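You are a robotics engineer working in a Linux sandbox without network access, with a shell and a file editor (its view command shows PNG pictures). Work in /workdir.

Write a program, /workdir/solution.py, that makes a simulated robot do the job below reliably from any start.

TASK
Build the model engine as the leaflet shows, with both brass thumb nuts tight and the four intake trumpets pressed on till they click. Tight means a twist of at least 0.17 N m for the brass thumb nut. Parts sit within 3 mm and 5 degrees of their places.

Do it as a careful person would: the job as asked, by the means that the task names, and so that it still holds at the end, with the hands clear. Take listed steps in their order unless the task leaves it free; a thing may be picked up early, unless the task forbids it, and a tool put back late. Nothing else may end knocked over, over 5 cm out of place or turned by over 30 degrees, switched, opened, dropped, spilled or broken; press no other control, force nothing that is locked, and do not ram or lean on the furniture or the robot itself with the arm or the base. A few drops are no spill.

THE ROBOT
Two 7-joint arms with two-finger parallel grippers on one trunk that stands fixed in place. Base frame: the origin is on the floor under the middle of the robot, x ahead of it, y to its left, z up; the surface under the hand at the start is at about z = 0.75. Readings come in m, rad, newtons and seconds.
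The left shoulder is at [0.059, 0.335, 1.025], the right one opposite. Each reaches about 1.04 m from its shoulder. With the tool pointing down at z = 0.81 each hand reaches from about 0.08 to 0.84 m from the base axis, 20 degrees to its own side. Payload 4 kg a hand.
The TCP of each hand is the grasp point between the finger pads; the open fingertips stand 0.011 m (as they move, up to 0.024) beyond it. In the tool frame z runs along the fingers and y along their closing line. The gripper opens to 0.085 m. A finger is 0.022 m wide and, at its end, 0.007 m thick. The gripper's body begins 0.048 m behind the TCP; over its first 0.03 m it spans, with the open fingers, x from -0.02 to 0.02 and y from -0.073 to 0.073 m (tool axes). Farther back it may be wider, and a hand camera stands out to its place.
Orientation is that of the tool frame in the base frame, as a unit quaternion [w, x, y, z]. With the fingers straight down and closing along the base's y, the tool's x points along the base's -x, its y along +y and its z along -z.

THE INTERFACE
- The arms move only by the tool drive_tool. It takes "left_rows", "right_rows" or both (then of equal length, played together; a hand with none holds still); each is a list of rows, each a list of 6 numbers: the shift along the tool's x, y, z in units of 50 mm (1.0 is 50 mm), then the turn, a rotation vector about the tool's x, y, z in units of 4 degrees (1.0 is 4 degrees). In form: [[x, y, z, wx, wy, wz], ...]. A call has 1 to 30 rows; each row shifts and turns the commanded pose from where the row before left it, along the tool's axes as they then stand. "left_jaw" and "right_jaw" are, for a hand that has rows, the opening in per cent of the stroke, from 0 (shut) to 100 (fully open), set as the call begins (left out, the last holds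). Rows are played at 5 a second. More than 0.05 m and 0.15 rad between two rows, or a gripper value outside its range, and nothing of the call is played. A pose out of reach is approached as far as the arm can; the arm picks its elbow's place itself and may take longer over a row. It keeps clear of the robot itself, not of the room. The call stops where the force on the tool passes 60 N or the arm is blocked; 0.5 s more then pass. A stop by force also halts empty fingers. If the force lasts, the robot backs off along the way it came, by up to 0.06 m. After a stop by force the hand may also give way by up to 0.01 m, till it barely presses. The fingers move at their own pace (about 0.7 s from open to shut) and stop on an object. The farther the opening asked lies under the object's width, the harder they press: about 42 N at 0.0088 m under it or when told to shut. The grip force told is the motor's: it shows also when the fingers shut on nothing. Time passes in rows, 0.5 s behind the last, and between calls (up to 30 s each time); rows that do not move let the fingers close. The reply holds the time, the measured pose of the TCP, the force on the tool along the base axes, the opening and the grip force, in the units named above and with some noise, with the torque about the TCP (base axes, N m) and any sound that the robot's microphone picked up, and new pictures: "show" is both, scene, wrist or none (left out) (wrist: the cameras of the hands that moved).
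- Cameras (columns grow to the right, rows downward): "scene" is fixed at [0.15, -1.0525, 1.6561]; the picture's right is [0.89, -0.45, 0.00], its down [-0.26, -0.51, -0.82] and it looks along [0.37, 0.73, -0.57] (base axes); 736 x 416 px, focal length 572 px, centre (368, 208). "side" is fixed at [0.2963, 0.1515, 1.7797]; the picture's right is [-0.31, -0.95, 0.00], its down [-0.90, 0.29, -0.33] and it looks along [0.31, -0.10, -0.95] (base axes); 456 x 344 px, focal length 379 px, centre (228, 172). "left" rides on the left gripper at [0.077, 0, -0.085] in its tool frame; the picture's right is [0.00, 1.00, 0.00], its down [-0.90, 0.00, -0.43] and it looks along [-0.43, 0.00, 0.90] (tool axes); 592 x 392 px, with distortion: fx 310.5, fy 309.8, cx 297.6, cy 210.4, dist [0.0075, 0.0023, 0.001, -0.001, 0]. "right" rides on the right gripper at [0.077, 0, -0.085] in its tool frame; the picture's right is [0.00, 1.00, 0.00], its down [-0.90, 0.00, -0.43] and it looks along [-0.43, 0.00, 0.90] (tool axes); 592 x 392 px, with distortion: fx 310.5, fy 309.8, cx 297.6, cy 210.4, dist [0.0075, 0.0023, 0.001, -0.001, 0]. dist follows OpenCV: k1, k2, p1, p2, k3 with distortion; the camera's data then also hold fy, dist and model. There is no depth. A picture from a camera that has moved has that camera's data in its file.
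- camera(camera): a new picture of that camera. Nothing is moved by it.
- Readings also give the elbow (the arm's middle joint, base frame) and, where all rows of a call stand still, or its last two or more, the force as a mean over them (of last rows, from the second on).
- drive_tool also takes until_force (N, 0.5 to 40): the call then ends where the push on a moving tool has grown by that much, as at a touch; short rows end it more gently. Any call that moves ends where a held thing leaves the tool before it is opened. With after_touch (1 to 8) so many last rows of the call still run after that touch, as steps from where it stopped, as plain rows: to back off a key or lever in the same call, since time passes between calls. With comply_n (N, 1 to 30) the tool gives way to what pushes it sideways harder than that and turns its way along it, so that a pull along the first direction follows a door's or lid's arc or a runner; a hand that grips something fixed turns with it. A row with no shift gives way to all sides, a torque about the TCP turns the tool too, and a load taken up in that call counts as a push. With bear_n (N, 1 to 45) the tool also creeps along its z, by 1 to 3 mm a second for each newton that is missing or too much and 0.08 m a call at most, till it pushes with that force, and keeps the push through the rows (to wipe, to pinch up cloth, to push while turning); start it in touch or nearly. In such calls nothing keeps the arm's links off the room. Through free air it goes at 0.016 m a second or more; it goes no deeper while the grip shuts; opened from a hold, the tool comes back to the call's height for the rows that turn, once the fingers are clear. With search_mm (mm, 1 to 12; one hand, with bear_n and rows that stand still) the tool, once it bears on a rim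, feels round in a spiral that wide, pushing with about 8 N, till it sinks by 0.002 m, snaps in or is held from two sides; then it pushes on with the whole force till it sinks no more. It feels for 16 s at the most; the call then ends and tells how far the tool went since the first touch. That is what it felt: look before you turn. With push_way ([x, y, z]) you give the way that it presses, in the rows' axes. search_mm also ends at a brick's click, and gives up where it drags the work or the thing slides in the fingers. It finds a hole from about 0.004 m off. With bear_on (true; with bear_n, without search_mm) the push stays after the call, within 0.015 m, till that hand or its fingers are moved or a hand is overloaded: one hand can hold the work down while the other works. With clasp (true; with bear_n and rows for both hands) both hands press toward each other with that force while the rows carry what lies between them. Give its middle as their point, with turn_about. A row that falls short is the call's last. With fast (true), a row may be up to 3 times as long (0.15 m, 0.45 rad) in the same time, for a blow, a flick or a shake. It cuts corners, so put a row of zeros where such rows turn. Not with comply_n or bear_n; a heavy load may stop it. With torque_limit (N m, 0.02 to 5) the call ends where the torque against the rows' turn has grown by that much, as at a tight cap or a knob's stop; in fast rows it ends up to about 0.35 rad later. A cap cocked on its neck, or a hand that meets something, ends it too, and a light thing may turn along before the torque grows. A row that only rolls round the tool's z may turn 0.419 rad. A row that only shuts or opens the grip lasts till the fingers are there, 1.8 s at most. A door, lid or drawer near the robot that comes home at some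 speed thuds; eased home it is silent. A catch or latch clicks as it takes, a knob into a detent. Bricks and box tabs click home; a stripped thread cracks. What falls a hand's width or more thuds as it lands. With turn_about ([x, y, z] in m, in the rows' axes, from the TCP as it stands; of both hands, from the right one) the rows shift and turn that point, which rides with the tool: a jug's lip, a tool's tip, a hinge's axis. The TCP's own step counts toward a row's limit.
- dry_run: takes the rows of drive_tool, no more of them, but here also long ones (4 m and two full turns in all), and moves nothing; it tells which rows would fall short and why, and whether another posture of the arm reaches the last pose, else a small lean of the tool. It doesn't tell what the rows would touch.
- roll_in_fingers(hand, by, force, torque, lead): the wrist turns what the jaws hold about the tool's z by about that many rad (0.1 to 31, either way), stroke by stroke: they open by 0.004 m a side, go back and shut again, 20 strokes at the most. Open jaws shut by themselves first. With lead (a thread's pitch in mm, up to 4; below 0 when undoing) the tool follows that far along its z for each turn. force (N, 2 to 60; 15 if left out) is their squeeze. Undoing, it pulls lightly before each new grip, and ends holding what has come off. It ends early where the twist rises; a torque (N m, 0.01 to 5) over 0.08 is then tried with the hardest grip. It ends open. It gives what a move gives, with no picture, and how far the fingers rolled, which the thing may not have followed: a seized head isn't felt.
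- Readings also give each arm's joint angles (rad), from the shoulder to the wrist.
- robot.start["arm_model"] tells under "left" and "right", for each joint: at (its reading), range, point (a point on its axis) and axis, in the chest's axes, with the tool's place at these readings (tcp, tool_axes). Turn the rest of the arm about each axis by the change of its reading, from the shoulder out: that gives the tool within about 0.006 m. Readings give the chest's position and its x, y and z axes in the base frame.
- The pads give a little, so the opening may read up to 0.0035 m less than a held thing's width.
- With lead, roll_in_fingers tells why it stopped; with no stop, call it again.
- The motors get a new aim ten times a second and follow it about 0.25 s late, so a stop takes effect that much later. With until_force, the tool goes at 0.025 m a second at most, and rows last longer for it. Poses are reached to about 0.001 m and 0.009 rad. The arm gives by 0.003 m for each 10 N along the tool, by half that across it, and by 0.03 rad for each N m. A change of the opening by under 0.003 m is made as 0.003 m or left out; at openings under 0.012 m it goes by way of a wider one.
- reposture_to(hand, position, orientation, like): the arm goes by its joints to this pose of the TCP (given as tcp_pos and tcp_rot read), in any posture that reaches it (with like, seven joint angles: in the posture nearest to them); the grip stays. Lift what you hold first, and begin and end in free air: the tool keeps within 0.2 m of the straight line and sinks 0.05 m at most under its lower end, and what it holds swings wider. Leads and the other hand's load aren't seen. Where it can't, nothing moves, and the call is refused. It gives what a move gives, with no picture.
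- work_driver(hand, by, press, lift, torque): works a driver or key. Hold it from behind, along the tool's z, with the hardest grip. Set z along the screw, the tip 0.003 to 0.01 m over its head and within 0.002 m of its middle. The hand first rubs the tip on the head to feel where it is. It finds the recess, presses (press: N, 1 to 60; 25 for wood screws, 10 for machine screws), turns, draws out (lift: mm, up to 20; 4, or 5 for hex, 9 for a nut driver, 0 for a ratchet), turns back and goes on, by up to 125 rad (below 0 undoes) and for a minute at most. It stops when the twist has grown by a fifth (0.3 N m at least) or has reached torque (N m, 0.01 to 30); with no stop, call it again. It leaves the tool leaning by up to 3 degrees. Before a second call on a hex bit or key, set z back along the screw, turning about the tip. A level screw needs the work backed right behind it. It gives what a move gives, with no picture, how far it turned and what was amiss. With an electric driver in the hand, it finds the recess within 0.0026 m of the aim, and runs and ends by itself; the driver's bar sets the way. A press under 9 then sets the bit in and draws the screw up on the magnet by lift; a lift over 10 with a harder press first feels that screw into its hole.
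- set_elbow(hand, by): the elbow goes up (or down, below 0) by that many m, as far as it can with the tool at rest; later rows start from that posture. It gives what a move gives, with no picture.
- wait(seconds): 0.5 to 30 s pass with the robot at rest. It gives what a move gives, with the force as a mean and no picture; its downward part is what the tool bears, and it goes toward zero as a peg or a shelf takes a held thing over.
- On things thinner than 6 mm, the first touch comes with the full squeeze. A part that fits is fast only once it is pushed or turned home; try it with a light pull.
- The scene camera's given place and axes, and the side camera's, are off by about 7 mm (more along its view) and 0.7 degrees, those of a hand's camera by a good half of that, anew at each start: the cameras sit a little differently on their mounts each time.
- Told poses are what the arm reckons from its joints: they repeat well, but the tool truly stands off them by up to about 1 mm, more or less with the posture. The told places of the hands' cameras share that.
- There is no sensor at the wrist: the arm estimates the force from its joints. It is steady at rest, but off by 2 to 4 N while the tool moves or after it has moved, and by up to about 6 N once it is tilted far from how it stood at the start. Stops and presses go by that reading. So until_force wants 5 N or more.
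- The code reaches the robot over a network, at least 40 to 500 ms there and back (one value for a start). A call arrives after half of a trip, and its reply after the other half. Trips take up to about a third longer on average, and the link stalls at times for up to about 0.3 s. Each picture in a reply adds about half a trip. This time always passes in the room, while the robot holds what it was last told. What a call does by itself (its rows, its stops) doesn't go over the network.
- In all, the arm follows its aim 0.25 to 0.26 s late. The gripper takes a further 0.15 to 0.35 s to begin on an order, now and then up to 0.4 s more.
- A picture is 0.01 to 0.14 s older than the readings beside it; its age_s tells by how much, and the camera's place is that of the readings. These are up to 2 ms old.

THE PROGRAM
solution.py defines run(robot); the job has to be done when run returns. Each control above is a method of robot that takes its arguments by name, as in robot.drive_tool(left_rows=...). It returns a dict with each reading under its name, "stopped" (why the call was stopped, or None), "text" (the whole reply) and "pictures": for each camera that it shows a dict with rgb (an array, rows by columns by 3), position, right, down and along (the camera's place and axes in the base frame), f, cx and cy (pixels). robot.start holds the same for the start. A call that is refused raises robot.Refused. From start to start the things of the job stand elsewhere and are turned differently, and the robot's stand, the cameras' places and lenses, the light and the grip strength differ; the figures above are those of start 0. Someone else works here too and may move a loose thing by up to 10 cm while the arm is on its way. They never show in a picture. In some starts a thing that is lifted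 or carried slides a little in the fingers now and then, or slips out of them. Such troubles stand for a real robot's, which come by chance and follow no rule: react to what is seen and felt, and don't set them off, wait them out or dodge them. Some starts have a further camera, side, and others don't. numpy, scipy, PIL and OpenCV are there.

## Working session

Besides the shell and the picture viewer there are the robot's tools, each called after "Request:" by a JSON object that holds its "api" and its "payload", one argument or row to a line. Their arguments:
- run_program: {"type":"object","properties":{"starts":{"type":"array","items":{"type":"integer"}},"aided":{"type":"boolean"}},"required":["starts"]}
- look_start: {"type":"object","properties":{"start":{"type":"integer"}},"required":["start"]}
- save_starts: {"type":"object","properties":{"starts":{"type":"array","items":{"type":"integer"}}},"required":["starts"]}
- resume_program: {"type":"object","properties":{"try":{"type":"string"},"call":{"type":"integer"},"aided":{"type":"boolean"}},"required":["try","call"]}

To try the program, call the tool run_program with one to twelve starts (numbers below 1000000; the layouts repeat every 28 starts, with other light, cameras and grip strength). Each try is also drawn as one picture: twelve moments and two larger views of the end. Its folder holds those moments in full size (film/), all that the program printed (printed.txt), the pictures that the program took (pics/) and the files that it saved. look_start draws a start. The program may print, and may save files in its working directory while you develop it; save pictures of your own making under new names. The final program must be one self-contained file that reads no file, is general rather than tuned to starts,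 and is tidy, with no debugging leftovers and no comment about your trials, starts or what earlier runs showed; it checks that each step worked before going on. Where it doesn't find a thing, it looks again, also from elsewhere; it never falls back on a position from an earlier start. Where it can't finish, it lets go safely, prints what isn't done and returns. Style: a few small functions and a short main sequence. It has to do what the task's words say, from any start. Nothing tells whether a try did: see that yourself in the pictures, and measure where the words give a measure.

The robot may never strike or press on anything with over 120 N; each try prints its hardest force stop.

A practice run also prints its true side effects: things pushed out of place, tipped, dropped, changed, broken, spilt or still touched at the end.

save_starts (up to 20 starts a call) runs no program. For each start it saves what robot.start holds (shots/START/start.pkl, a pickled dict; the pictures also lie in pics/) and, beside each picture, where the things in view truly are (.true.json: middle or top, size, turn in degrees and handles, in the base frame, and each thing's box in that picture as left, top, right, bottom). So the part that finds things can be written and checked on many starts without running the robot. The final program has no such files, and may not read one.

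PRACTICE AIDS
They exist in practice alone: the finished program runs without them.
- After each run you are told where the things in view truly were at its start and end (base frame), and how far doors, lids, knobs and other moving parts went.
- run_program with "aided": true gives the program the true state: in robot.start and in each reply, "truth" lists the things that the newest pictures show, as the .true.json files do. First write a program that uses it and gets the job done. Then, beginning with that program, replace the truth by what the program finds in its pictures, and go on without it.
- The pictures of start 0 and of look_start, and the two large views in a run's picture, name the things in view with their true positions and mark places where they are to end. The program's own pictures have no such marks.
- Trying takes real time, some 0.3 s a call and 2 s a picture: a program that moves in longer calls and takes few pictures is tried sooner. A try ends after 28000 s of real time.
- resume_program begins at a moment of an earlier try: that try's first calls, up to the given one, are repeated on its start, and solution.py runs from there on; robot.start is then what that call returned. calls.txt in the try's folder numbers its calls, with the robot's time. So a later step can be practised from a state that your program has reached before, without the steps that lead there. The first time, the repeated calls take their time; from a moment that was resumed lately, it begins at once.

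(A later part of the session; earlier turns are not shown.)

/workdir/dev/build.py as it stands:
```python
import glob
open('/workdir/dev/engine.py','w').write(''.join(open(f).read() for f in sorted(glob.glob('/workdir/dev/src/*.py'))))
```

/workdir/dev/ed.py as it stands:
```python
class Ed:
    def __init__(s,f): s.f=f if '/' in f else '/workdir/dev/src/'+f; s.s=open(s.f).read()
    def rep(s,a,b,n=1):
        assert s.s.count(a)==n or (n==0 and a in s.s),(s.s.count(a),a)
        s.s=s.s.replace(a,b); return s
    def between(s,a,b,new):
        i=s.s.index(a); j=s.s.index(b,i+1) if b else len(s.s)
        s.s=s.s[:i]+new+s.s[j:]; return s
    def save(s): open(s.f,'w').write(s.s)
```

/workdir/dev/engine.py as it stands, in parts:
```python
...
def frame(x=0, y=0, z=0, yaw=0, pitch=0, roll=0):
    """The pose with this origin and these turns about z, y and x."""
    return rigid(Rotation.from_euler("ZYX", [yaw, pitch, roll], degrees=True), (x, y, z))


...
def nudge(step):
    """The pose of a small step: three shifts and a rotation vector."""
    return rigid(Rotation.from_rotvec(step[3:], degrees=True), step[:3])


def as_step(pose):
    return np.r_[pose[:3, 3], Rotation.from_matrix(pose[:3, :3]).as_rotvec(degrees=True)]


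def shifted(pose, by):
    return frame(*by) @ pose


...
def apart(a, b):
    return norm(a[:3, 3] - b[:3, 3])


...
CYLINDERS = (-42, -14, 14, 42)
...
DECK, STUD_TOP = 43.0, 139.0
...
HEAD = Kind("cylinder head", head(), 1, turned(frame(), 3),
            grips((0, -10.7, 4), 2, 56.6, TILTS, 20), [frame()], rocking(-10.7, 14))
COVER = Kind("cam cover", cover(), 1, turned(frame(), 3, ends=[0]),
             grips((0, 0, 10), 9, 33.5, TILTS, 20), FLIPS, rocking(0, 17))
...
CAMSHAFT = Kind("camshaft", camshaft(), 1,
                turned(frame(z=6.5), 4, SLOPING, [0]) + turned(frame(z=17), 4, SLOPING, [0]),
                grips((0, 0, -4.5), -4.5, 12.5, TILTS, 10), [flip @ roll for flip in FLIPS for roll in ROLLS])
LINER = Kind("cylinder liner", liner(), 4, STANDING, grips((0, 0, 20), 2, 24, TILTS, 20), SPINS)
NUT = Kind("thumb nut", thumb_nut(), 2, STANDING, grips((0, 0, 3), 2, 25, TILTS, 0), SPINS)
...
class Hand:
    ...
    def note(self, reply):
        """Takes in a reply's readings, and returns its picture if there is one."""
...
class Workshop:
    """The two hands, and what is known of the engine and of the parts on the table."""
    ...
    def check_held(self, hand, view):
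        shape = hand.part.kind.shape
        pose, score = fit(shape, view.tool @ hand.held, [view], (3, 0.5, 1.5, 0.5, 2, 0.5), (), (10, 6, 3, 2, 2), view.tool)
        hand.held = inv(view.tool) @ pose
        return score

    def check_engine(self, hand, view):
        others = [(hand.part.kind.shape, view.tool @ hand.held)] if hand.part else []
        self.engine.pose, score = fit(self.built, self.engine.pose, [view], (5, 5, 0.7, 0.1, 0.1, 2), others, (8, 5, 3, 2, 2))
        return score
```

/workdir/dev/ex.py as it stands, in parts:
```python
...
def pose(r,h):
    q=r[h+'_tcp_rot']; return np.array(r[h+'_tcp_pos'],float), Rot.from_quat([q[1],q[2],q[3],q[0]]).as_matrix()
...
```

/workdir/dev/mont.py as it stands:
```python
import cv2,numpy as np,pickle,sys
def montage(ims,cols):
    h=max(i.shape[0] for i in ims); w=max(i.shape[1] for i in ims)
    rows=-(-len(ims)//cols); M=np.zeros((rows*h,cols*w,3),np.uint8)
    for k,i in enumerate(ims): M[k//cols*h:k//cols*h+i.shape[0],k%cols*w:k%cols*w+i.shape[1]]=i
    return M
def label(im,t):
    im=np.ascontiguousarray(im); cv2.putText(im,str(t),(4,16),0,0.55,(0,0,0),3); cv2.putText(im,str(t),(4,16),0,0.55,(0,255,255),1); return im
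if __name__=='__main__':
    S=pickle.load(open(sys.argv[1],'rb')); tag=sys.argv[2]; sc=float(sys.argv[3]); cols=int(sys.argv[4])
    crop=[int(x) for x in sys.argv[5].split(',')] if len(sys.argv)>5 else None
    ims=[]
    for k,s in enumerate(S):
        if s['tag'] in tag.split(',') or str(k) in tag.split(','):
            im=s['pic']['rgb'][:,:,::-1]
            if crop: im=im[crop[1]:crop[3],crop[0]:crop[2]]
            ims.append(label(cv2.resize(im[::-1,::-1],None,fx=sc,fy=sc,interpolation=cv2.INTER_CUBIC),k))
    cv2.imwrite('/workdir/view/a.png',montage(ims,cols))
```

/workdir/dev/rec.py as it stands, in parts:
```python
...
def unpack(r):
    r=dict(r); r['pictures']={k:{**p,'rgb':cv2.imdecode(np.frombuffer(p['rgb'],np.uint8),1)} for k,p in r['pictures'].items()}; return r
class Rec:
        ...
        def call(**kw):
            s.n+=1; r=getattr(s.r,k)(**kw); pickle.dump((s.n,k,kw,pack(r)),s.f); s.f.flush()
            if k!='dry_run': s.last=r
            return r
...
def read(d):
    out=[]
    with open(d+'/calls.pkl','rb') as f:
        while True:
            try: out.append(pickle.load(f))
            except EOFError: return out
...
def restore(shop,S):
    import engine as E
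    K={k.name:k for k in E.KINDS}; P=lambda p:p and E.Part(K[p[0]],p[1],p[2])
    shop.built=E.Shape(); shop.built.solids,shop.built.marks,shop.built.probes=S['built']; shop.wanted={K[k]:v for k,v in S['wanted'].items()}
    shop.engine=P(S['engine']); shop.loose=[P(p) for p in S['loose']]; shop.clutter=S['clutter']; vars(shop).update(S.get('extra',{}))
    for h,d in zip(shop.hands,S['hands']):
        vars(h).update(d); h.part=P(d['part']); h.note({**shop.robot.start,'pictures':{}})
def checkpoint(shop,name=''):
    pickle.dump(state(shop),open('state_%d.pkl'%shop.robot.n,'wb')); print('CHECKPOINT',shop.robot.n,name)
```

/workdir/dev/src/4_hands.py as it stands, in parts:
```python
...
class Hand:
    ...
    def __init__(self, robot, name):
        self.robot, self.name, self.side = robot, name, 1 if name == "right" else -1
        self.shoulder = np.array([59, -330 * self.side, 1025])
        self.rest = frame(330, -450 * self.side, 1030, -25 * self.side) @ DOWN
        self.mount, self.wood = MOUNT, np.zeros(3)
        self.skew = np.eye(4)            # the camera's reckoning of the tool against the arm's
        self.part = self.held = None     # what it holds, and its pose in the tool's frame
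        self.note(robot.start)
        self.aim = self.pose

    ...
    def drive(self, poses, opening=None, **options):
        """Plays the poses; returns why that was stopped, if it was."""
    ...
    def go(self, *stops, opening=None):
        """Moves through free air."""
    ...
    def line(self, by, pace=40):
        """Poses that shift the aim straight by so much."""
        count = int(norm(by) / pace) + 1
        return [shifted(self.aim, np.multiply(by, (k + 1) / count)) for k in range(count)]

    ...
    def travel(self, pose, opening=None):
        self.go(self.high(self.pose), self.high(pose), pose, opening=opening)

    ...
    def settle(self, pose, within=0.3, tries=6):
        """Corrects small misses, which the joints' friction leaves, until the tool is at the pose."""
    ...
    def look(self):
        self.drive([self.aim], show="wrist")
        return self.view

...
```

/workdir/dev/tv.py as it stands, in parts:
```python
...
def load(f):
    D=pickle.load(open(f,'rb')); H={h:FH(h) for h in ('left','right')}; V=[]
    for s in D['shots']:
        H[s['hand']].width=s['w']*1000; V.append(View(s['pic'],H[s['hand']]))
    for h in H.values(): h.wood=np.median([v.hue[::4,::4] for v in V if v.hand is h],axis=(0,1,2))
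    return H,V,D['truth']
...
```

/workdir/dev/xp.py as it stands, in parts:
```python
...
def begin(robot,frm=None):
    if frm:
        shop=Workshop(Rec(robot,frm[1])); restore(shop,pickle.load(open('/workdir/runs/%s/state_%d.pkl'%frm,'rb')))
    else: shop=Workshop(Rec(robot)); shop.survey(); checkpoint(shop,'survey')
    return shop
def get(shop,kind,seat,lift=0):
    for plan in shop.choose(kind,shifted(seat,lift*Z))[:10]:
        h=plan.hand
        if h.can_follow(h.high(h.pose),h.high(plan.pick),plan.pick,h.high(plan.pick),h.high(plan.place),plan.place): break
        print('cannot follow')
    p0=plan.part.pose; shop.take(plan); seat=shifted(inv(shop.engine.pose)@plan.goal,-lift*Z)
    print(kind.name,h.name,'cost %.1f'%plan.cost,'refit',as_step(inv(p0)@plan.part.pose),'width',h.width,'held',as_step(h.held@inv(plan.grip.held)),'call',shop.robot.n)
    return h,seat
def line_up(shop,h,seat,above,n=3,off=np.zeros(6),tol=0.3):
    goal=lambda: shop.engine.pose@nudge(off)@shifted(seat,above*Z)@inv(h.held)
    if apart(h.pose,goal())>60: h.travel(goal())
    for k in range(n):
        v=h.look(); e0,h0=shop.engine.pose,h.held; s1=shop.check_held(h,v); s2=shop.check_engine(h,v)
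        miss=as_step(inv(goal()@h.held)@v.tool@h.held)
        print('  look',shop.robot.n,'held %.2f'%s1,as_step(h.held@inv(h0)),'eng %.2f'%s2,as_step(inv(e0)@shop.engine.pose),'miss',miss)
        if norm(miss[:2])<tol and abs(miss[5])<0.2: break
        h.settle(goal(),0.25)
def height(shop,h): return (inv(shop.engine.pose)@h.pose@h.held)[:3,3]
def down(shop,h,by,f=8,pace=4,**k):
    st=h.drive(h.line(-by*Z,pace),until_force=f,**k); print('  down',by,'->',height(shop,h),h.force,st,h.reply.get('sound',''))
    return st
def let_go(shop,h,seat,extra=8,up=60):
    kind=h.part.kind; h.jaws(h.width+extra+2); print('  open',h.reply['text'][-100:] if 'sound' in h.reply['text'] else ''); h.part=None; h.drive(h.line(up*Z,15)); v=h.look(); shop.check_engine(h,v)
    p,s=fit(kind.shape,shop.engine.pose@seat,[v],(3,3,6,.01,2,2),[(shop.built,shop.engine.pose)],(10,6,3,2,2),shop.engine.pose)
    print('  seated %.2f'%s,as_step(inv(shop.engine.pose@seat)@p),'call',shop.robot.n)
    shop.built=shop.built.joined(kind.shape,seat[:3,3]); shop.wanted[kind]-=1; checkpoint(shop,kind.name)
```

Request:
{"api": "run_program", "payload": {
  "starts": [0]
}}

```text
start 0: the program ran to its end; ended at 136 s after 64 calls; force stops 0; side effects: none; picture: runs/008_start0/film.png
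truly, at the start (base frame, m): engine crankcase middle [0.608, -0.101, 0.82], turned -86.0 degrees; crankshaft middle [0.742, -0.079, 0.775], turned -87.0 degrees; cylinder block middle [0.449, 0.158, 0.77], turned -156.0 degrees; cylinder liner middle [0.835, 0.236, 0.764], turned 45.0 degrees; cylinder liner middle [0.816, 0.186, 0.764], turned 139.0 degrees; cylinder liner middle [0.605, 0.067, 0.764], turned -81.0 degrees; cylinder liner middle [0.51, -0.11, 0.764], turned -155.0 degrees; cylinder head middle [0.604, -0.304, 0.767], turned -95.0 degrees; camshaft middle [0.755, -0.395, 0.757], turned -49.0 degrees; cam cover middle [0.715, 0.133, 0.762], turned -84.0 degrees; brass thumb nut middle [0.726, -0.218, 0.757], turned -43.0 degrees; brass thumb nut middle [0.45, -0.212, 0.757], turned 15.0 degrees; intake trumpet middle [0.48, 0.012, 0.76], turned -62.0 degrees; intake trumpet middle [0.727, -0.303, 0.76], turned 102.0 degrees; intake trumpet middle [0.673, -0.247, 0.76], turned 165.0 degrees; intake trumpet middle [0.796, -0.32, 0.76], turned 82.0 degrees
truly, at the end (base frame, m): engine crankcase middle [0.608, -0.101, 0.82], turned -86.0 degrees; crankshaft middle [0.608, -0.102, 0.789], turned -86.0 degrees; cylinder block middle [0.608, -0.101, 0.814], turned 94.0 degrees; cylinder liner middle [0.816, 0.186, 0.764], turned 139.0 degrees; cylinder liner middle [0.605, 0.067, 0.764], turned -81.0 degrees; cylinder liner middle [0.51, -0.11, 0.764], turned -155.0 degrees; cylinder head middle [0.604, -0.304, 0.767], turned -95.0 degrees; camshaft middle [0.755, -0.395, 0.757], turned -49.0 degrees; cam cover middle [0.715, 0.133, 0.762], turned -84.0 degrees; brass thumb nut middle [0.726, -0.218, 0.757], turned -43.0 degrees; brass thumb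 nut middle [0.45, -0.212, 0.757], turned 15.0 degrees; intake trumpet middle [0.48, 0.012, 0.76], turned -62.0 degrees; intake trumpet middle [0.727, -0.303, 0.76], turned 102.0 degrees; intake trumpet middle [0.673, -0.247, 0.76], turned 165.0 degrees; intake trumpet middle [0.796, -0.32, 0.76], turned 82.0 degrees; wooden shaft rest middle [0.721, -0.081, 0.764], turned -87.0 degrees
CHECKPOINT 8 survey
crankshaft right cost 8.2 refit [ 0.07 -0.11 -0.92 -0.    0.04  0.1 ] width 23.5 held [-0.34  0.03  0.01  0.04  0.17  0.07] call 17
  look 19 held 0.88 [ 0.05 -0.03 -0.07  0.   -0.07  0.02] eng 0.38 [ 0.09 -0.24 -0.33  0.    0.02  0.13] miss [ 0.55 -0.36  0.51 -0.02  0.14 -0.2 ]
  look 25 held 0.87 [ 0.    0.02  0.    0.    0.   -0.  ] eng 0.49 [-0.17  0.1  -0.36  0.    0.02 -0.08] miss [-0.17  0.23 -0.01 -0.05  0.13 -0.12]
  down 19.5 -> [ 0.01 -0.38 49.59] [-0.1  1.1 -0.6] None 
t: 79.1
left_tcp_pos: [0.3302, 0.4498, 1.0298]
left_tcp_rot: [0.002, -0.215, 0.977, -0.001]
left_wrist_force: [-0.1, -1.2, 1.1]
left_ft_torque: [0.13, -0.02, 0.0]
left_gripper_width: 0.0167
left_gripper_force: 0.0
left_joint angles: [-1.588, 0.065, -1.206, 1.894, 0.063, 1.223, 3.07]
left_elbow: [0.05, 0.351, 1.445]
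right_tcp_pos: [0.6081, -0.1155, 0.8187]
right_tcp_rot: [0.0, 0.729, -0.684, -0.002]
right_wrist_force: [-0.1, 1.1, -0.6]
right_ft_torque: [-0.12, -0.23, 0.02]
right_gripper_width: 0.0235
right_gripper_force: 41.5
right_joint angles: [0.499, 0.878, 0.257, 1.265, -0.236, 1.028, -1.717]
right_elbow: [0.348, -0.1792, 1.2921]
right joints allow a turn about the tool's z of: [1.745, -5.585]
chest position: [-0.0001, 0.0, 1.0247]
chest axes: [[1.0, 0.0, -0.0001], [0.0, 1.0, 0.0], [0.0001, 0.0, 1.0]]
  open 
  seated 0.99 [ 0.59  0.06 -0.08 -0.    0.11 -0.17] call 29
CHECKPOINT 29 crankshaft
cylinder block right cost 5.3 refit [-0.65 -0.51 -0.16  0.    0.    0.2 ] width 35.9 held [-0.23 -0.   -0.19 -0.   -0.15  0.03] call 37
  look 39 held 0.81 [ 0.33 -0.05  0.03 -0.08  0.43  0.09] eng 0.48 [-0.37 -0.22 -0.01  0.   -0.    0.07] miss [ 0.37 -0.51  0.58  0.05  0.35 -0.16]
  look 46 held 0.80 [ 0.04  0.   -0.03 -0.06  0.01 -0.01] eng 0.52 [ 0.17  0.51 -0.03 -0.   -0.    0.06] miss [ 0.21  0.23 -0.56 -0.24 -0.09 -0.16]
  look 53 held 0.80 [ 0.01  0.01 -0.01 -0.05 -0.01 -0.01] eng 0.52 [ 0.17 -0.29 -0.03 -0.   -0.   -0.08] miss [ 0.15 -0.4  -0.02 -0.19 -0.09  0.43]
CHECKPOINT 59 block above
  down 14 -> [  0.15   0.46 132.27] [-1.2 -0.1 -0.9] None 
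  down 92 -> [ 0.19  0.36 43.67] [0.2 0.9 5.8] None 
  open 
  seated 0.82 [ 0.    0.25  0.16 -0.    0.6  -0.08] call 64
CHECKPOINT 64 cylinder block
```

```bash
cd /workdir/dev; cat > pic.py <<'E'
"""pic.py RUN cols call[:hand] ... : raw wrist pictures"""
import sys,cv2,numpy as np,glob
from rec import *
from mont import montage,label
d=glob.glob('/workdir/runs/%s*'%sys.argv[1])[0]; C={c[0]:c for c in read(d)}; ims=[]
for a in sys.argv[3:]:
    r=unpack(C[int(a)][3])
    for k,p in r['pictures'].items(): ims.append(label(np.ascontiguousarray(p['rgb'][::-1,::-1,::-1]),a+k[0]))
cv2.imwrite('/workdir/view/a.png',montage(ims,int(sys.argv[2])))
E
python - <<'E'
from rec import *
print([c[0] for c in read('/workdir/runs/008_start0') if c[3]['pictures']])
E
python pic.py 008 3 12 19 29 32 53 64
```

```text
[0, 3, 4, 5, 6, 7, 8, 13, 19, 25, 29, 33, 39, 46, 53, 64]
```

View /workdir/view/a.png

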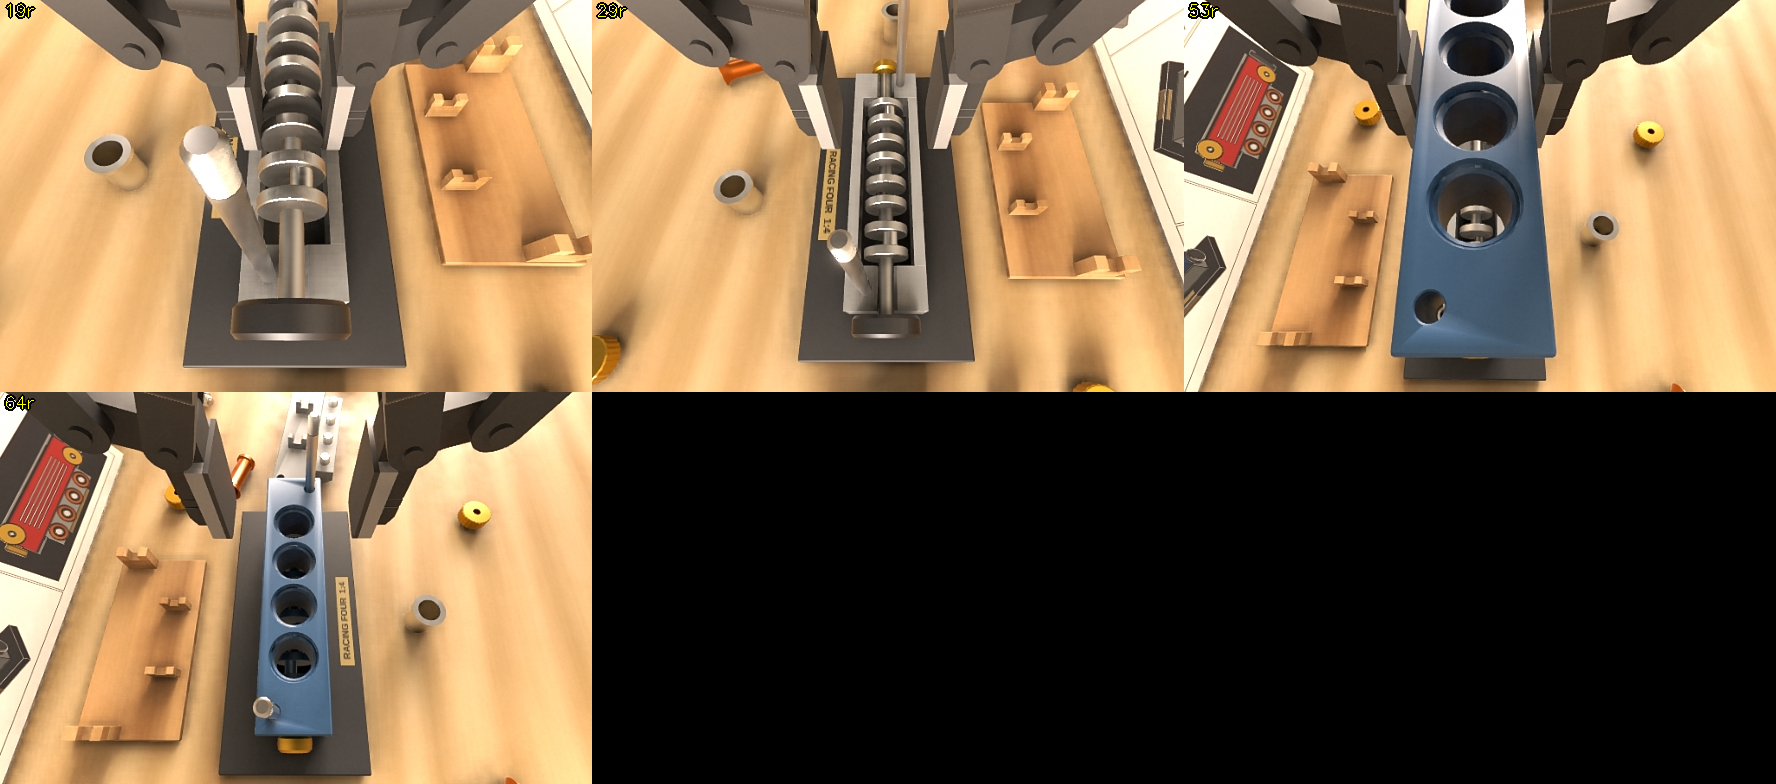

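```bash
cd /workdir/dev; python - <<'E'
from ed import Ed
Ed('4_hands.py').rep("-25 * self.side","-60 * self.side").save()
Ed('./xp.py').between("def line_up","def height",'''def line_up(shop,h,seat,above,n=2,off=np.zeros(6),aside=0):
    goal=lambda: shop.engine.pose@nudge(off)@shifted(seat,above*Z)@inv(h.held)
    spot=lambda: goal()@frame(y=aside)
    if apart(h.pose,goal())>60: h.travel(spot())
    else: h.go(spot())
    for k in range(n):
        v=h.look(); e0,h0=shop.engine.pose,h.held; s1=shop.check_held(h,v); s2=shop.check_engine(h,v)
        print('  look',shop.robot.n,'held %.2f'%s1,as_step(h.held@inv(h0)),'eng %.2f'%s2,as_step(inv(e0)@shop.engine.pose))
        h.settle(goal(),0.25)
    print('  miss',as_step(inv(goal()@h.held)@h.pose@h.held))
''').save()
E
python build.py; cat > ../solution.py <<'E'
import sys; sys.path.insert(0,'/workdir/dev')
from xp import *
def run(robot):
    shop=begin(robot,('008_start0',59)); h=shop.hands[1]; seat=frame(z=DECK,yaw=180)
    if (shop.engine.pose@seat)[:3,0]@(h.pose@h.held)[:3,0]<0: seat=frame(z=DECK)
    for off in ([0,1,0,0,0,0],[0,-1.5,0,0,0,0],[1,0,0,0,0,0],[-1.5,0,0,0,0,0],[0,0,0,0,0,1.],[0,2.,0,0,0,0],[2.2,0,0,0,0,0]):
        print(off); line_up(shop,h,seat,102,1,np.array(off,float),45)
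        down(shop,h,16,6,2); h.drive(h.line(20*Z,10))
    line_up(shop,h,seat,102,1,aside=45)
    if not down(shop,h,14,6,2):
        down(shop,h,92,10,8)
        let_go(shop,h,seat,up=90)
    for x in CYLINDERS[:2]:
        h,seat=get(shop,LINER,frame(x,0,DECK+12),12)
        line_up(shop,h,seat,36)
        down(shop,h,26,6,3)
        let_go(shop,h,seat,up=70)
E
```

```text
(no output)
```

Request:
{"api": "resume_program", "payload": {
  "try": "008_start0",
  "call": 59
}}

```text
start 0: the program ran to its end; ended at 301 s after 135 calls; force stops 0; side effects: none; picture: runs/009_start0/film.png
truly, at the start (base frame, m): engine crankcase middle [0.608, -0.101, 0.82], turned -86.0 degrees; crankshaft middle [0.742, -0.079, 0.775], turned -87.0 degrees; cylinder block middle [0.449, 0.158, 0.77], turned -156.0 degrees; cylinder liner middle [0.835, 0.236, 0.764], turned 45.0 degrees; cylinder liner middle [0.816, 0.186, 0.764], turned 139.0 degrees; cylinder liner middle [0.605, 0.067, 0.764], turned -81.0 degrees; cylinder liner middle [0.51, -0.11, 0.764], turned -155.0 degrees; cylinder head middle [0.604, -0.304, 0.767], turned -95.0 degrees; camshaft middle [0.755, -0.395, 0.757], turned -49.0 degrees; cam cover middle [0.715, 0.133, 0.762], turned -84.0 degrees; brass thumb nut middle [0.726, -0.218, 0.757], turned -43.0 degrees; brass thumb nut middle [0.45, -0.212, 0.757], turned 15.0 degrees; intake trumpet middle [0.48, 0.012, 0.76], turned -62.0 degrees; intake trumpet middle [0.727, -0.303, 0.76], turned 102.0 degrees; intake trumpet middle [0.673, -0.247, 0.76], turned 165.0 degrees; intake trumpet middle [0.796, -0.32, 0.76], turned 82.0 degrees
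truly, at the end (base frame, m): engine crankcase middle [0.608, -0.101, 0.82], turned -86.0 degrees; crankshaft middle [0.608, -0.102, 0.789], turned -86.0 degrees; cylinder block middle [0.608, -0.102, 0.814], turned 94.0 degrees; cylinder liner middle [0.835, 0.236, 0.764], turned 45.0 degrees; cylinder liner middle [0.816, 0.186, 0.764], turned 139.0 degrees; cylinder liner middle [0.607, -0.088, 0.82], turned -15.0 degrees; cylinder liner middle [0.605, -0.06, 0.82], turned -132.0 degrees; cylinder head middle [0.604, -0.304, 0.767], turned -95.0 degrees; camshaft middle [0.755, -0.395, 0.757], turned -49.0 degrees; cam cover middle [0.715, 0.133, 0.762], turned -84.0 degrees; brass thumb nut middle [0.726, -0.218, 0.757], turned -43.0 degrees; brass thumb nut middle [0.45, -0.212, 0.757], turned 15.0 degrees; intake trumpet middle [0.48, 0.012, 0.76], turned -62.0 degrees; intake trumpet middle [0.727, -0.303, 0.76], turned 102.0 degrees; intake trumpet middle [0.673, -0.247, 0.76], turned 165.0 degrees; intake trumpet middle [0.796, -0.32, 0.76], turned 82.0 degrees
  136.64] [-0.2 -1.1 -2.4] stopped in row 8 (right hand): the force on the tool changed by as much as was asked; the commanded pose now lies on the row's line, as far along as the tool got 
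[0, 0, 0, 0, 0, 1.0]
  look 101 held 0.70 [ 0.01  0.   -0.   -0.02 -0.06  0.  ] eng 0.71 [ 0.06  0.12  0.09  0.02  0.01 -0.  ]
  miss [ 0.18 -0.5  -0.24 -0.36  0.21 -0.12]
  down 16 -> [  0.45   0.26 128.86] [1.8 1.1 0. ] None 
[0, 2.0, 0, 0, 0, 0]
  look 111 held 0.70 [ 0.01  0.02 -0.02 -0.01  0.03 -0.04] eng 0.70 [-0.15 -0.29  0.06  0.02  0.01  0.14]
  miss [ 0.09 -0.2   0.37 -0.09  0.57 -0.15]
  down 16 -> [ -0.54   1.02 136.07] [-0.7  0.8 -0.7] stopped in row 7 (right hand): the force on the tool changed by as much as was asked; the commanded pose now lies on the row's line, as far along as the tool got 
[2.2, 0, 0, 0, 0, 0]
  look 121 held 0.71 [-0.01 -0.01  0.01 -0.02 -0.02  0.01] eng 0.70 [-0.06  0.18  0.16  0.02  0.01 -0.01]
  miss [ 0.05  0.42 -0.42  0.08 -0.16 -0.03]
  down 16 -> [  0.56  -0.02 128.78] [0.2 2.5 0.6] None 
  look 131 held 0.73 [ 0.   -0.01 -0.01 -0.03 -0.01 -0.  ] eng 0.68 [-0.    0.08 -0.06  0.02  0.   -0.03]
  miss [ 0.24 -0.35 -0.51 -0.24 -0.12  0.03]
  down 14 -> [  0.27  -0.29 130.69] [ 1.   0.3 -0.5] None 
  down 92 -> [ 0.55  0.21 42.88] [-0.9  0.7  5.3] None 
  open 
  seated 0.81 [-0.03 -0.09  0.28  0.    0.58 -0.03] call 142
CHECKPOINT 142 cylinder block
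cylinder liner right cost 7.0 refit [-0.12 -0.58 -0.02 -0.    0.   -0.  ] width 23.5 held [ 0.11 -0.14  0.87 -0.18 -0.13  0.12] call 150
  look 152 held 0.66 [-0.28  0.09  0.38  0.08 -0.16  0.  ] eng 0.86 [ 0.25  0.    0.02  0.03 -0.01 -0.03]
  look 159 held 0.67 [-0.07  0.02  0.12  0.04 -0.04  0.  ] eng 0.86 [ 0.09  0.09 -0.02  0.03 -0.    0.  ]
  miss [-0.26 -0.19  0.01  0.22 -0.08 -0.29]
  down 26 -> [-42.13   0.07  64.31] [-0.1  0.6  0.9] None 
  open 
  seated 0.00 [-0.05  0.2  -0.43 -0.02 -0.07  0.  ] call 169
CHECKPOINT 169 cylinder liner
cylinder liner right cost 8.0 refit [-0.62 -0.47 -0.02  0.   -0.    0.  ] width 23.5 held [ 0.34 -0.22 -0.19 -0.28  0.02 -0.06] call 177
  look 179 held 0.61 [-0.44  0.13  0.49  0.05  0.15  0.02] eng 0.80 [ 0.1  -0.26 -0.3  -0.03  0.02  0.03]
  look 186 held 0.59 [-0.15  0.    0.17 -0.01  0.06 -0.  ] eng 0.79 [-0.11 -0.   -0.11 -0.02  0.02 -0.01]
  miss [ 0.02 -0.2   0.18 -0.18  0.13  0.05]
  down 26 -> [-14.11   0.07  66.17] [0.7 0.5 3. ] None 
  open 
  seated 0.75 [ 0.2  -0.    0.28 -0.02  0.03  0.  ] call 194
CHECKPOINT 194 cylinder liner
```

```bash
cd /workdir/dev; head -17 ../runs/009_start0/printed.txt | cut -c1-120; python pic.py 009 3 101 146 152 169 179 194
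```

```text
[0, 1, 0, 0, 0, 0]
  look 61 held 0.73 [-0.05 -0.03  0.06 -0.05 -0.02  0.01] eng 0.72 [ 0.43 -0.03  0.28  0.02  0.   -0.09]
  miss [-0.29  0.36  0.6   0.17  0.08  0.39]
  down 16 -> [ -0.03   0.64 128.6 ] [-1.2  0.5  0.2] None 
[0, -1.5, 0, 0, 0, 0]
  look 71 held 0.72 [-0.07  0.02  0.04 -0.02  0.05 -0.03] eng 0.68 [ 0.01 -0.27  0.12  0.02  0.01  0.03]
  miss [-0.   -0.08  0.52  0.04  0.12 -0.09]
  down 16 -> [ -0.1   -0.92 136.02] [ 1.2  0.3 -2.8] stopped in row 8 (right hand): the force on the tool changed by as 
[1, 0, 0, 0, 0, 0]
  look 81 held 0.73 [ 0.01 -0.03 -0.01 -0.04 -0.01  0.03] eng 0.68 [-0.23  0.1   0.25  0.02  0.02 -0.01]
  miss [ 0.09 -0.   -0.7  -0.32  0.34  0.31]
  down 16 -> [  0.8  -0.2 128.7] [-0.2  0.3 -0.5] None 
[-1.5, 0, 0, 0, 0, 0]
  look 91 held 0.72 [ 0.01 -0.   -0.   -0.02  0.02 -0.02] eng 0.72 [ 0.12  0.12 -0.05  0.02  0.03 -0.01]
  miss [ 0.33 -0.37 -0.75  0.01  0.07 -0.18]
  down 16 -> [ -1.59   0.1  136.64] [-0.2 -1.1 -2.4] stopped in row 8 (right hand): the force on the tool changed by as 
[0, 0, 0, 0, 0, 1.0]
```

View /workdir/view/a.png

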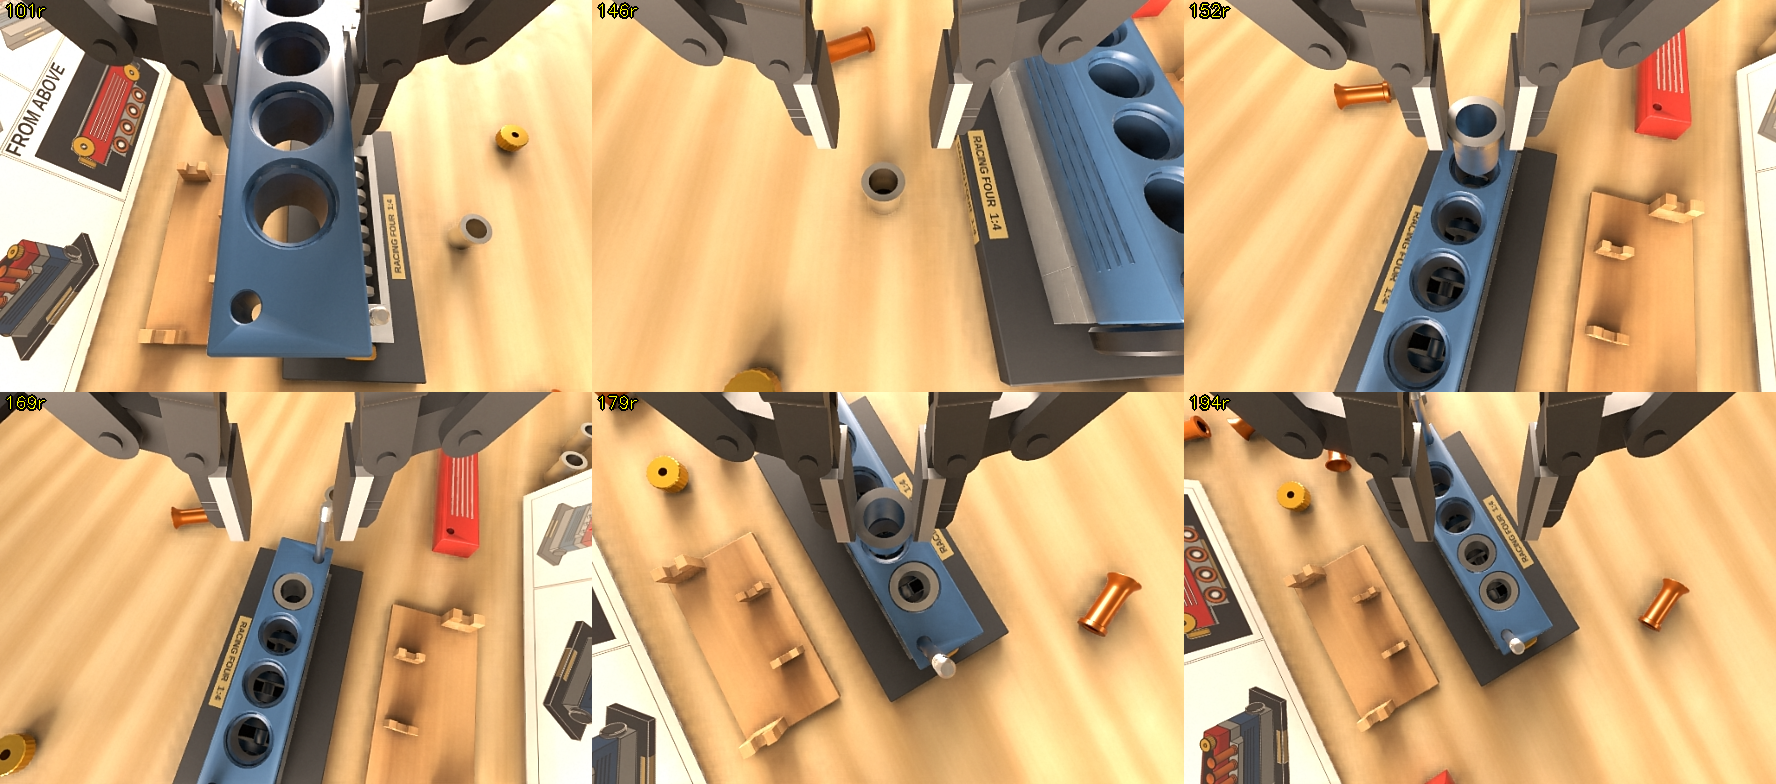

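```bash
cd /workdir/dev
cat > ../solution.py <<'E'
import sys; sys.path.insert(0,'/workdir/dev')
from xp import *
def run(robot):
    shop=begin(robot,('009_start0',194))
    for x in CYLINDERS[2:]:
        h,seat=get(shop,LINER,frame(x,0,DECK+12),12)
        line_up(shop,h,seat,36,1)
        down(shop,h,24,8,3)
        let_go(shop,h,seat,up=70)
    h,seat=get(shop,HEAD,frame(z=83))
    line_up(shop,h,seat,62,1,aside=55)
    down(shop,h,66,15,5); let_go(shop,h,seat,up=80)
    h,seat=get(shop,CAMSHAFT,frame(z=113))
    line_up(shop,h,seat,18,2)
    down(shop,h,22,7,2); let_go(shop,h,seat,up=60)
    h,seat=get(shop,COVER,frame(z=103))
    line_up(shop,h,seat,42,1,aside=50)
    down(shop,h,46,15,5); let_go(shop,h,seat,up=60)
    h,seat=get(shop,NUT,frame(68,-10,127))
    line_up(shop,h,seat,20,2)
    checkpoint(shop,'nut above')
    down(shop,h,14,6,1.5)
    print(h.reply['text'][-600:])
E
```

```text
(no output)
```

Request:
{"api": "resume_program", "payload": {
  "try": "009_start0",
  "call": 194
}}

```text
start 0: the program ran to its end; ended at 495 s after 152 calls; force stops 0; side effects: eng nut is still touched; picture: runs/010_start0/film.png
truly, at the start (base frame, m): engine crankcase middle [0.608, -0.101, 0.82], turned -86.0 degrees; crankshaft middle [0.742, -0.079, 0.775], turned -87.0 degrees; cylinder block middle [0.449, 0.158, 0.77], turned -156.0 degrees; cylinder liner middle [0.835, 0.236, 0.764], turned 45.0 degrees; cylinder liner middle [0.816, 0.186, 0.764], turned 139.0 degrees; cylinder liner middle [0.605, 0.067, 0.764], turned -81.0 degrees; cylinder liner middle [0.51, -0.11, 0.764], turned -155.0 degrees; cylinder head middle [0.604, -0.304, 0.767], turned -95.0 degrees; camshaft middle [0.755, -0.395, 0.757], turned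 -49.0 degrees; cam cover middle [0.715, 0.133, 0.762], turned -84.0 degrees; brass thumb nut middle [0.726, -0.218, 0.757], turned -43.0 degrees; brass thumb nut middle [0.45, -0.212, 0.757], turned 15.0 degrees; intake trumpet middle [0.48, 0.012, 0.76], turned -62.0 degrees; intake trumpet middle [0.727, -0.303, 0.76], turned 102.0 degrees; intake trumpet middle [0.673, -0.247, 0.76], turned 165.0 degrees; intake trumpet middle [0.796, -0.32, 0.76], turned 82.0 degrees
truly, at the end (base frame, m): engine crankcase middle [0.607, -0.1, 0.82], turned -86.0 degrees; crankshaft middle [0.607, -0.101, 0.789], turned -86.0 degrees; cylinder block middle [0.608, -0.1, 0.814], turned 93.0 degrees; cylinder liner middle [0.61, -0.142, 0.82], turned -11.0 degrees; cylinder liner middle [0.608, -0.114, 0.82], turned 107.0 degrees; cylinder liner middle [0.607, -0.086, 0.82], turned -15.0 degrees; cylinder liner middle [0.605, -0.058, 0.82], turned -132.0 degrees; cylinder head middle [0.597, -0.1, 0.851], turned -87.0 degrees; cam cover middle [0.608, -0.1, 0.866], turned -87.0 degrees; brass thumb nut middle [0.726, -0.218, 0.757], turned -43.0 degrees; brass thumb nut middle [0.602, -0.168, 0.891], turned -26.0 degrees; intake trumpet middle [0.48, 0.012, 0.76], turned -62.0 degrees; intake trumpet middle [0.727, -0.303, 0.76], turned 102.0 degrees; intake trumpet middle [0.673, -0.247, 0.76], turned 165.0 degrees; intake trumpet middle [0.796, -0.32, 0.76], turned 82.0 degrees; wooden shaft rest middle [0.721, -0.081, 0.764], turned -87.0 degrees
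look 282 held 0.07 [-0.39 -0.01 -0.08  0.02 -0.25 -0.1 ] eng 0.19 [ 0.83  0.57 -0.42 -0.05 -0.03  0.01]
  look 285 held 0.09 [-0.04  0.01  0.09  0.   -0.06 -0.01] eng 0.25 [ 0.01  0.03 -0.27 -0.04 -0.01  0.06]
  miss [ 0.35  1.28  1.09  0.13 -0.21  0.16]
  down 22 -> [  0.36   0.22 112.79] [0.6 0.1 1.1] stopped in row 12 (right hand): the force on the tool changed by as much as was asked; the commanded pose now lies on the row's line, as far along as the tool got 
  open 
  seated 0.00 [ 0.01  0.39 -0.15  0.   -0.34  0.01] call 295
CHECKPOINT 295 camshaft
cannot follow
cannot follow
cannot follow
cannot follow
cannot follow
cannot follow
cannot follow
cannot follow
cam cover right cost 17.5 refit [-0.8   0.94 -0.06 -0.   -0.    0.26] width 35.1 held [ 0.41 -0.09  0.17 -0.1  -0.14 -0.33] call 310
  look 312 held 0.63 [ 0.2  -0.17  1.26  0.01 -0.75 -0.16] eng 0.00 [-0.01  0.21  0.01  0.01 -0.   -0.14]
  miss [-0.11  0.41  0.66  0.33 -0.11  0.18]
  down 46 -> [ -0.38   1.24 126.1 ] [ 0.4 -0.3  2.7] stopped in row 8 (right hand): the force on the tool changed by as much as was asked; the commanded pose now lies on the row's line, as far along as the tool got 
  open 
  seated 0.76 [-0.08 -0.05 -0.16  0.   -0.96 -0.18] call 322
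CHECKPOINT 322 cam cover
thumb nut right cost 7.1 refit [-0.07 -0.57  0.02 -0.   -0.    0.  ] width 25.1 held [-0.12 -0.16 -0.5  -0.34 -0.08 -0.18] call 331
  look 333 held 0.71 [ 0.06 -0.04 -0.06 -0.06  0.02  0.  ] eng 0.22 [ 0.5   0.26 -0.26 -0.03  0.01 -0.11]
  look 340 held 0.70 [-0.06 -0.02  0.04 -0.06  0.    0.  ] eng 0.24 [-0.18 -0.45 -0.19 -0.03  0.   -0.01]
  miss [-0.03 -0.01  0.46 -0.13 -0.11  0.18]
CHECKPOINT 345 nut above
  down 14 -> [ 68.25  -9.44 134.26] [ 0.4 -0.4  0.3] stopped in row 10 (right hand): the force on the tool changed by as much as was asked; the commanded pose now lies on the row's line, as far along as the tool got 
t: [-0.002, 0.356, 0.935, -0.004]
right_wrist_force: [0.4, -0.4, 0.3]
right_ft_torque: [-0.12, -0.02, -0.12]
right_gripper_width: 0.0251
right_gripper_force: 41.4
right_joint angles: [0.038, 0.78, -0.504, 1.232, 0.372, 1.229, 1.869]
right_elbow: [0.3539, -0.325, 1.3259]
right joints allow a turn about the tool's z of: [5.76, -1.571]
chest position: [-0.0001, 0.0, 1.0247]
chest axes: [[1.0, 0.0, 0.0], [0.0, 1.0, 0.0], [0.0, 0.0, 1.0]]
stopped in row 10 (right hand): the force on the tool changed by as much as was asked; the commanded pose now lies on the row's line, as far along as the tool got
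```

```bash
cd /workdir; head -24 runs/010_start0/printed.txt | cut -c1-150
```

```text
cannot follow
cannot follow
cannot follow
cannot follow
cannot follow
cannot follow
cannot follow
cannot follow
cannot follow
cannot follow
cylinder liner left cost 16.6 refit [ 0.49  0.95 -0.01  0.   -0.   -0.  ] width 23.2 held [-0.65 -0.31  0.29 -0.43 -0.    0.32] call 211
  look 213 held 0.57 [-0.21  0.07 -0.15  0.06  0.22  0.01] eng 0.54 [-1.52  1.46  0.19  0.05  0.01  0.1 ]
  miss [ 0.27 -0.23 -0.68 -0.27  0.1   0.27]
  down 24 -> [14.34  0.17 67.02] [ 2.2 -1.  -0.2] None 
  open 
  seated 0.00 [-0.42 -0.02 -0.66 -0.04 -0.04  0.  ] call 223
CHECKPOINT 223 cylinder liner
cylinder liner left cost 10.4 refit [ 0.15  0.88 -0.    0.   -0.   -0.  ] width 24.0 held [-0.17 -0.16  0.1  -0.21  0.1  -0.04] call 230
  look 232 held 0.63 [-0.25 -0.01 -0.17  0.03  0.11  0.01] eng 0.69 [-0.4  -0.05  0.13  0.02 -0.    0.15]
  miss [-0.15  0.16  0.5   0.   -0.06 -0.04]
  down 24 -> [42.1   0.25 67.3 ] [1.5 0.2 1. ] None 
  open 
  seated 0.00 [-0.24 -0.14 -0.66 -0.03 -0.04  0.  ] call 237
CHECKPOINT 237 cylinder liner
```

```bash
cd /workdir/dev; sed -n 25,60p ../runs/010_start0/printed.txt | grep -v cannot | head -8 | cut -c1-150; python - <<'E'
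from rec import *
C=read('/workdir/runs/010_start0')
print([c[0] for c in C if c[3]['pictures']])
for c in C:
    if c[1]=='dry_run' and 'short' in c[3]['text']: print(c[0],len(list(c[2].values())[0]),c[3]['text'].replace('would fall short','')[:210])
E
```

```text
cylinder head right cost 47.0 refit [ 0.12 -0.15 -0.14  0.    0.01  0.05] width 57.2 held [ 2.46  0.14 -0.07  0.33 -0.54  0.18] call 261
  look 263 held 0.52 [-0.74 -0.36  0.11 -0.22  0.24  0.11] eng 0.00 [ 0.08 -2.42 -0.11 -0.04 -0.01 -0.49]
  miss [ 1.38  0.04 -0.13 -0.02 -0.06 -0.22]
  down 66 -> [ 0.16  0.1  82.69] [-1.4  1.8  4.7] None 
  open 
  seated 0.56 [ 0.84  0.72 -0.54 -0.    0.   -0.27] call 273
CHECKPOINT 273 cylinder head
camshaft right cost 7.0 refit [ 0.17 -0.1   0.44 -0.   -0.45  0.05] width 10.8 held [-0.52 -0.04 -0.04 -0.1   0.26  0.06] call 280
[194, 207, 213, 223, 226, 232, 237, 250, 263, 273, 276, 282, 285, 295, 306, 312, 322, 325, 333, 340]
195 8 left hand : row 7, 8 (row 7: the arm would meet the other arm; short by 0.026 m and 0.052 rad; no clear posture reaches the last pose from here; it does with the tool turned by [0.14, -0.209, 0.087] rad about t
196 8 left hand : row 7, 8 (row 7: the arm would meet the other arm; short by 0.026 m and 0.052 rad; no clear posture reaches the last pose from here; it does with the tool turned by [0.14, -0.209, 0.087] rad about t
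197 8 left hand : row 7, 8 (row 7: the arm would meet the other arm; short by 0.027 m and 0.07 rad; no clear posture reaches the last pose from here; it does with the tool turned by [0.14, -0.209, 0.087] rad about th
198 8 left hand : row 7, 8 (row 7: the arm would meet the other arm; short by 0.027 m and 0.07 rad; no clear posture reaches the last pose from here; it does with the tool turned by [0.14, -0.209, 0.087] rad about th
199 10 left hand : row 10 (row 10: the arm would meet the other arm; short by 0.059 m and 0.0 rad; no clear posture reaches the last pose from here; it does with the tool turned by [0.017, -0.244, 0.087] rad about the
200 10 left hand : row 10 (row 10: the arm would meet the other arm; short by 0.059 m and 0.0 rad; no clear posture reaches the last pose from here; it does with the tool turned by [0.017, -0.244, 0.087] rad about the
201 10 left hand : row 10 (row 10: the arm would meet the other arm; short by 0.059 m and 0.0 rad; no clear posture reaches the last pose from here; it does with the tool turned by [0.017, -0.244, 0.087] rad about the
202 10 left hand : row 10 (row 10: the arm would meet the other arm; short by 0.059 m and 0.0 rad; no clear posture reaches the last pose from here; it does with the tool turned by [0.017, -0.244, 0.087] rad about the
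203 8 left hand : row 7, 8 (row 7: the arm would meet the other arm; short by 0.026 m and 0.035 rad; no clear posture reaches the last pose from here; it does with the tool turned by [-0.175, -0.192, 0.0] rad about t
204 8 left hand : row 7, 8 (row 7: the arm would meet the other arm; short by 0.026 m and 0.035 rad; no clear posture reaches the last pose from here; it does with the tool turned by [-0.175, -0.192, 0.0] rad about t
238 9 right hand : row 8, 9 (row 8: the arm would meet the other arm; short by 0.05 m and 0.035 rad; no clear posture reaches the last pose from here; it does with the tool turned by [0.035, -0.524, 0.0] rad about th
239 6 right hand : row 5, 6 (row 5: the arm would meet the other arm; short by 0.094 m and 0.087 rad; no clear posture reaches the last pose from here; it does with the tool turned by [0.401, -0.349, 0.0] rad about t
240 6 right hand : row 5, 6 (row 5: the arm would meet the other arm; short by 0.061 m and 0.052 rad; no clear posture reaches the last pose from here; it does with the tool turned by [0.349, 0.384, 0.07] rad about t
241 9 right hand : row 8, 9 (row 8: the arm would meet the other arm; short by 0.027 m and 0.017 rad; no clear posture reaches the last pose from here; it does with the tool turned by [0.035, -0.506, -0.087] rad abou
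242 6 right hand : row 5, 6 (row 5: the arm would meet the other arm; short by 0.06 m and 0.052 rad; no clear posture reaches the last pose from here; it does with the tool turned by [0.262, 0.017, 0.0] rad about the
243 9 right hand : row 8, 9 (row 8: the arm would meet the other arm; short by 0.011 m and 0.0 rad; no clear posture reaches the last pose from here; it does with the tool turned by [0.017, -0.244, -0.087] rad about 
244 9 right hand : row 8, 9 (row 8: the arm would meet the other arm; short by 0.077 m and 0.07 rad; no clear posture reaches the last pose from here; it does with the tool turned by [-0.262, -0.017, 0.0] rad about t
245 6 right hand : row 5, 6 (row 5: the arm would meet the other arm; short by 0.123 m and 0.105 rad; no clear posture reaches the last pose from here; it does with the tool turned by [-0.262, -0.017, 0.0] rad about 
246 9 right hand : row 6, 7, 8, 9 (row 6: the arm would meet the other arm; short by 0.099 m and 0.0 rad; no clear posture reaches the last pose from here; it does with the tool turned by [0.017, -0.244, 0.087] rad a
247 6 right hand : row 3, 4, 5, 6 (row 3: the arm would meet the other arm; short by 0.099 m and 0.0 rad; no clear posture reaches the last pose from here; it does with the tool turned by [0.017, -0.244, 0.087] rad a
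296 9 left hand : row 9 (row 9: the arm would meet the other arm; short by 0.038 m and 0.0 rad; no clear posture reaches the last pose from here; it does with the tool turned by [0.017, -0.244, 0.087] rad about the b
297 6 left hand : row 5, 6 (row 5: the arm would meet the other arm; short by 0.019 m and 0.0 rad; no clear posture reaches the last pose from here; it does with the tool turned by [0.017, -0.244, 0.087] rad about th
298 6 left hand : row 5, 6 (row 5: the arm would meet the other arm; short by 0.019 m and 0.0 rad; no clear posture reaches the last pose from here; it does with the tool turned by [0.017, -0.244, 0.087] rad about th
299 9 left hand : row 9 (row 9: the arm would meet the other arm; short by 0.038 m and 0.0 rad; no clear posture reaches the last pose from here; it does with the tool turned by [0.017, -0.244, 0.087] rad about the b
300 9 left hand : row 8, 9 (row 8: the arm would meet the other arm; short by 0.011 m and 0.0 rad; no clear posture reaches the last pose from here; it does with the tool turned by [0.035, -0.506, 0.087] rad about th
301 6 left hand : row 5, 6 (row 5: the arm would meet the other arm; short by 0.055 m and 0.0 rad; no clear posture reaches the last pose from here; it does with the tool turned by [0.035, -0.524, 0.087] rad about th
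302 9 left hand : row 8, 9 (row 8: the arm would meet the other arm; short by 0.011 m and 0.0 rad; no clear posture reaches the last pose from here; it does with the tool turned by [0.035, -0.506, 0.087] rad about th
303 6 left hand : row 5, 6 (row 5: the arm would meet the other arm; short by 0.055 m and 0.0 rad; no clear posture reaches the last pose from here; it does with the tool turned by [0.035, -0.524, 0.087] rad about th
```

```bash
cd /workdir/dev; cat > ov.py <<'E'
"""ov.py RUN cols call ... : offline overlay of engine state nearest before the call"""
from tv import *
from rec import *
class FR:
    def __init__(s,start): s.start=start
def shop_at(run,n):
    d=glob.glob('/workdir/runs/%s*'%run)[0]; C={c[0]:c for c in read(d)}
    st=[f for f in glob.glob('/workdir/runs/*%s/state_*.pkl'%d[d.rindex('_'):]) if f.startswith(d)]
    f=min(st,key=lambda f:abs(int(f.split('_')[-1][:-4])-n))
    shop=Workshop(FR(unpack(C[n][3]))); restore(shop,pickle.load(open(f,'rb')))
    r=unpack(C[n][3]); vs=[h.note(r) for h in shop.hands]
    return shop,[v for v in vs if v][0]
E
python pic.py 010 3 250 263 273 276 282 295 312 322 333
```

```text
(no output)
```

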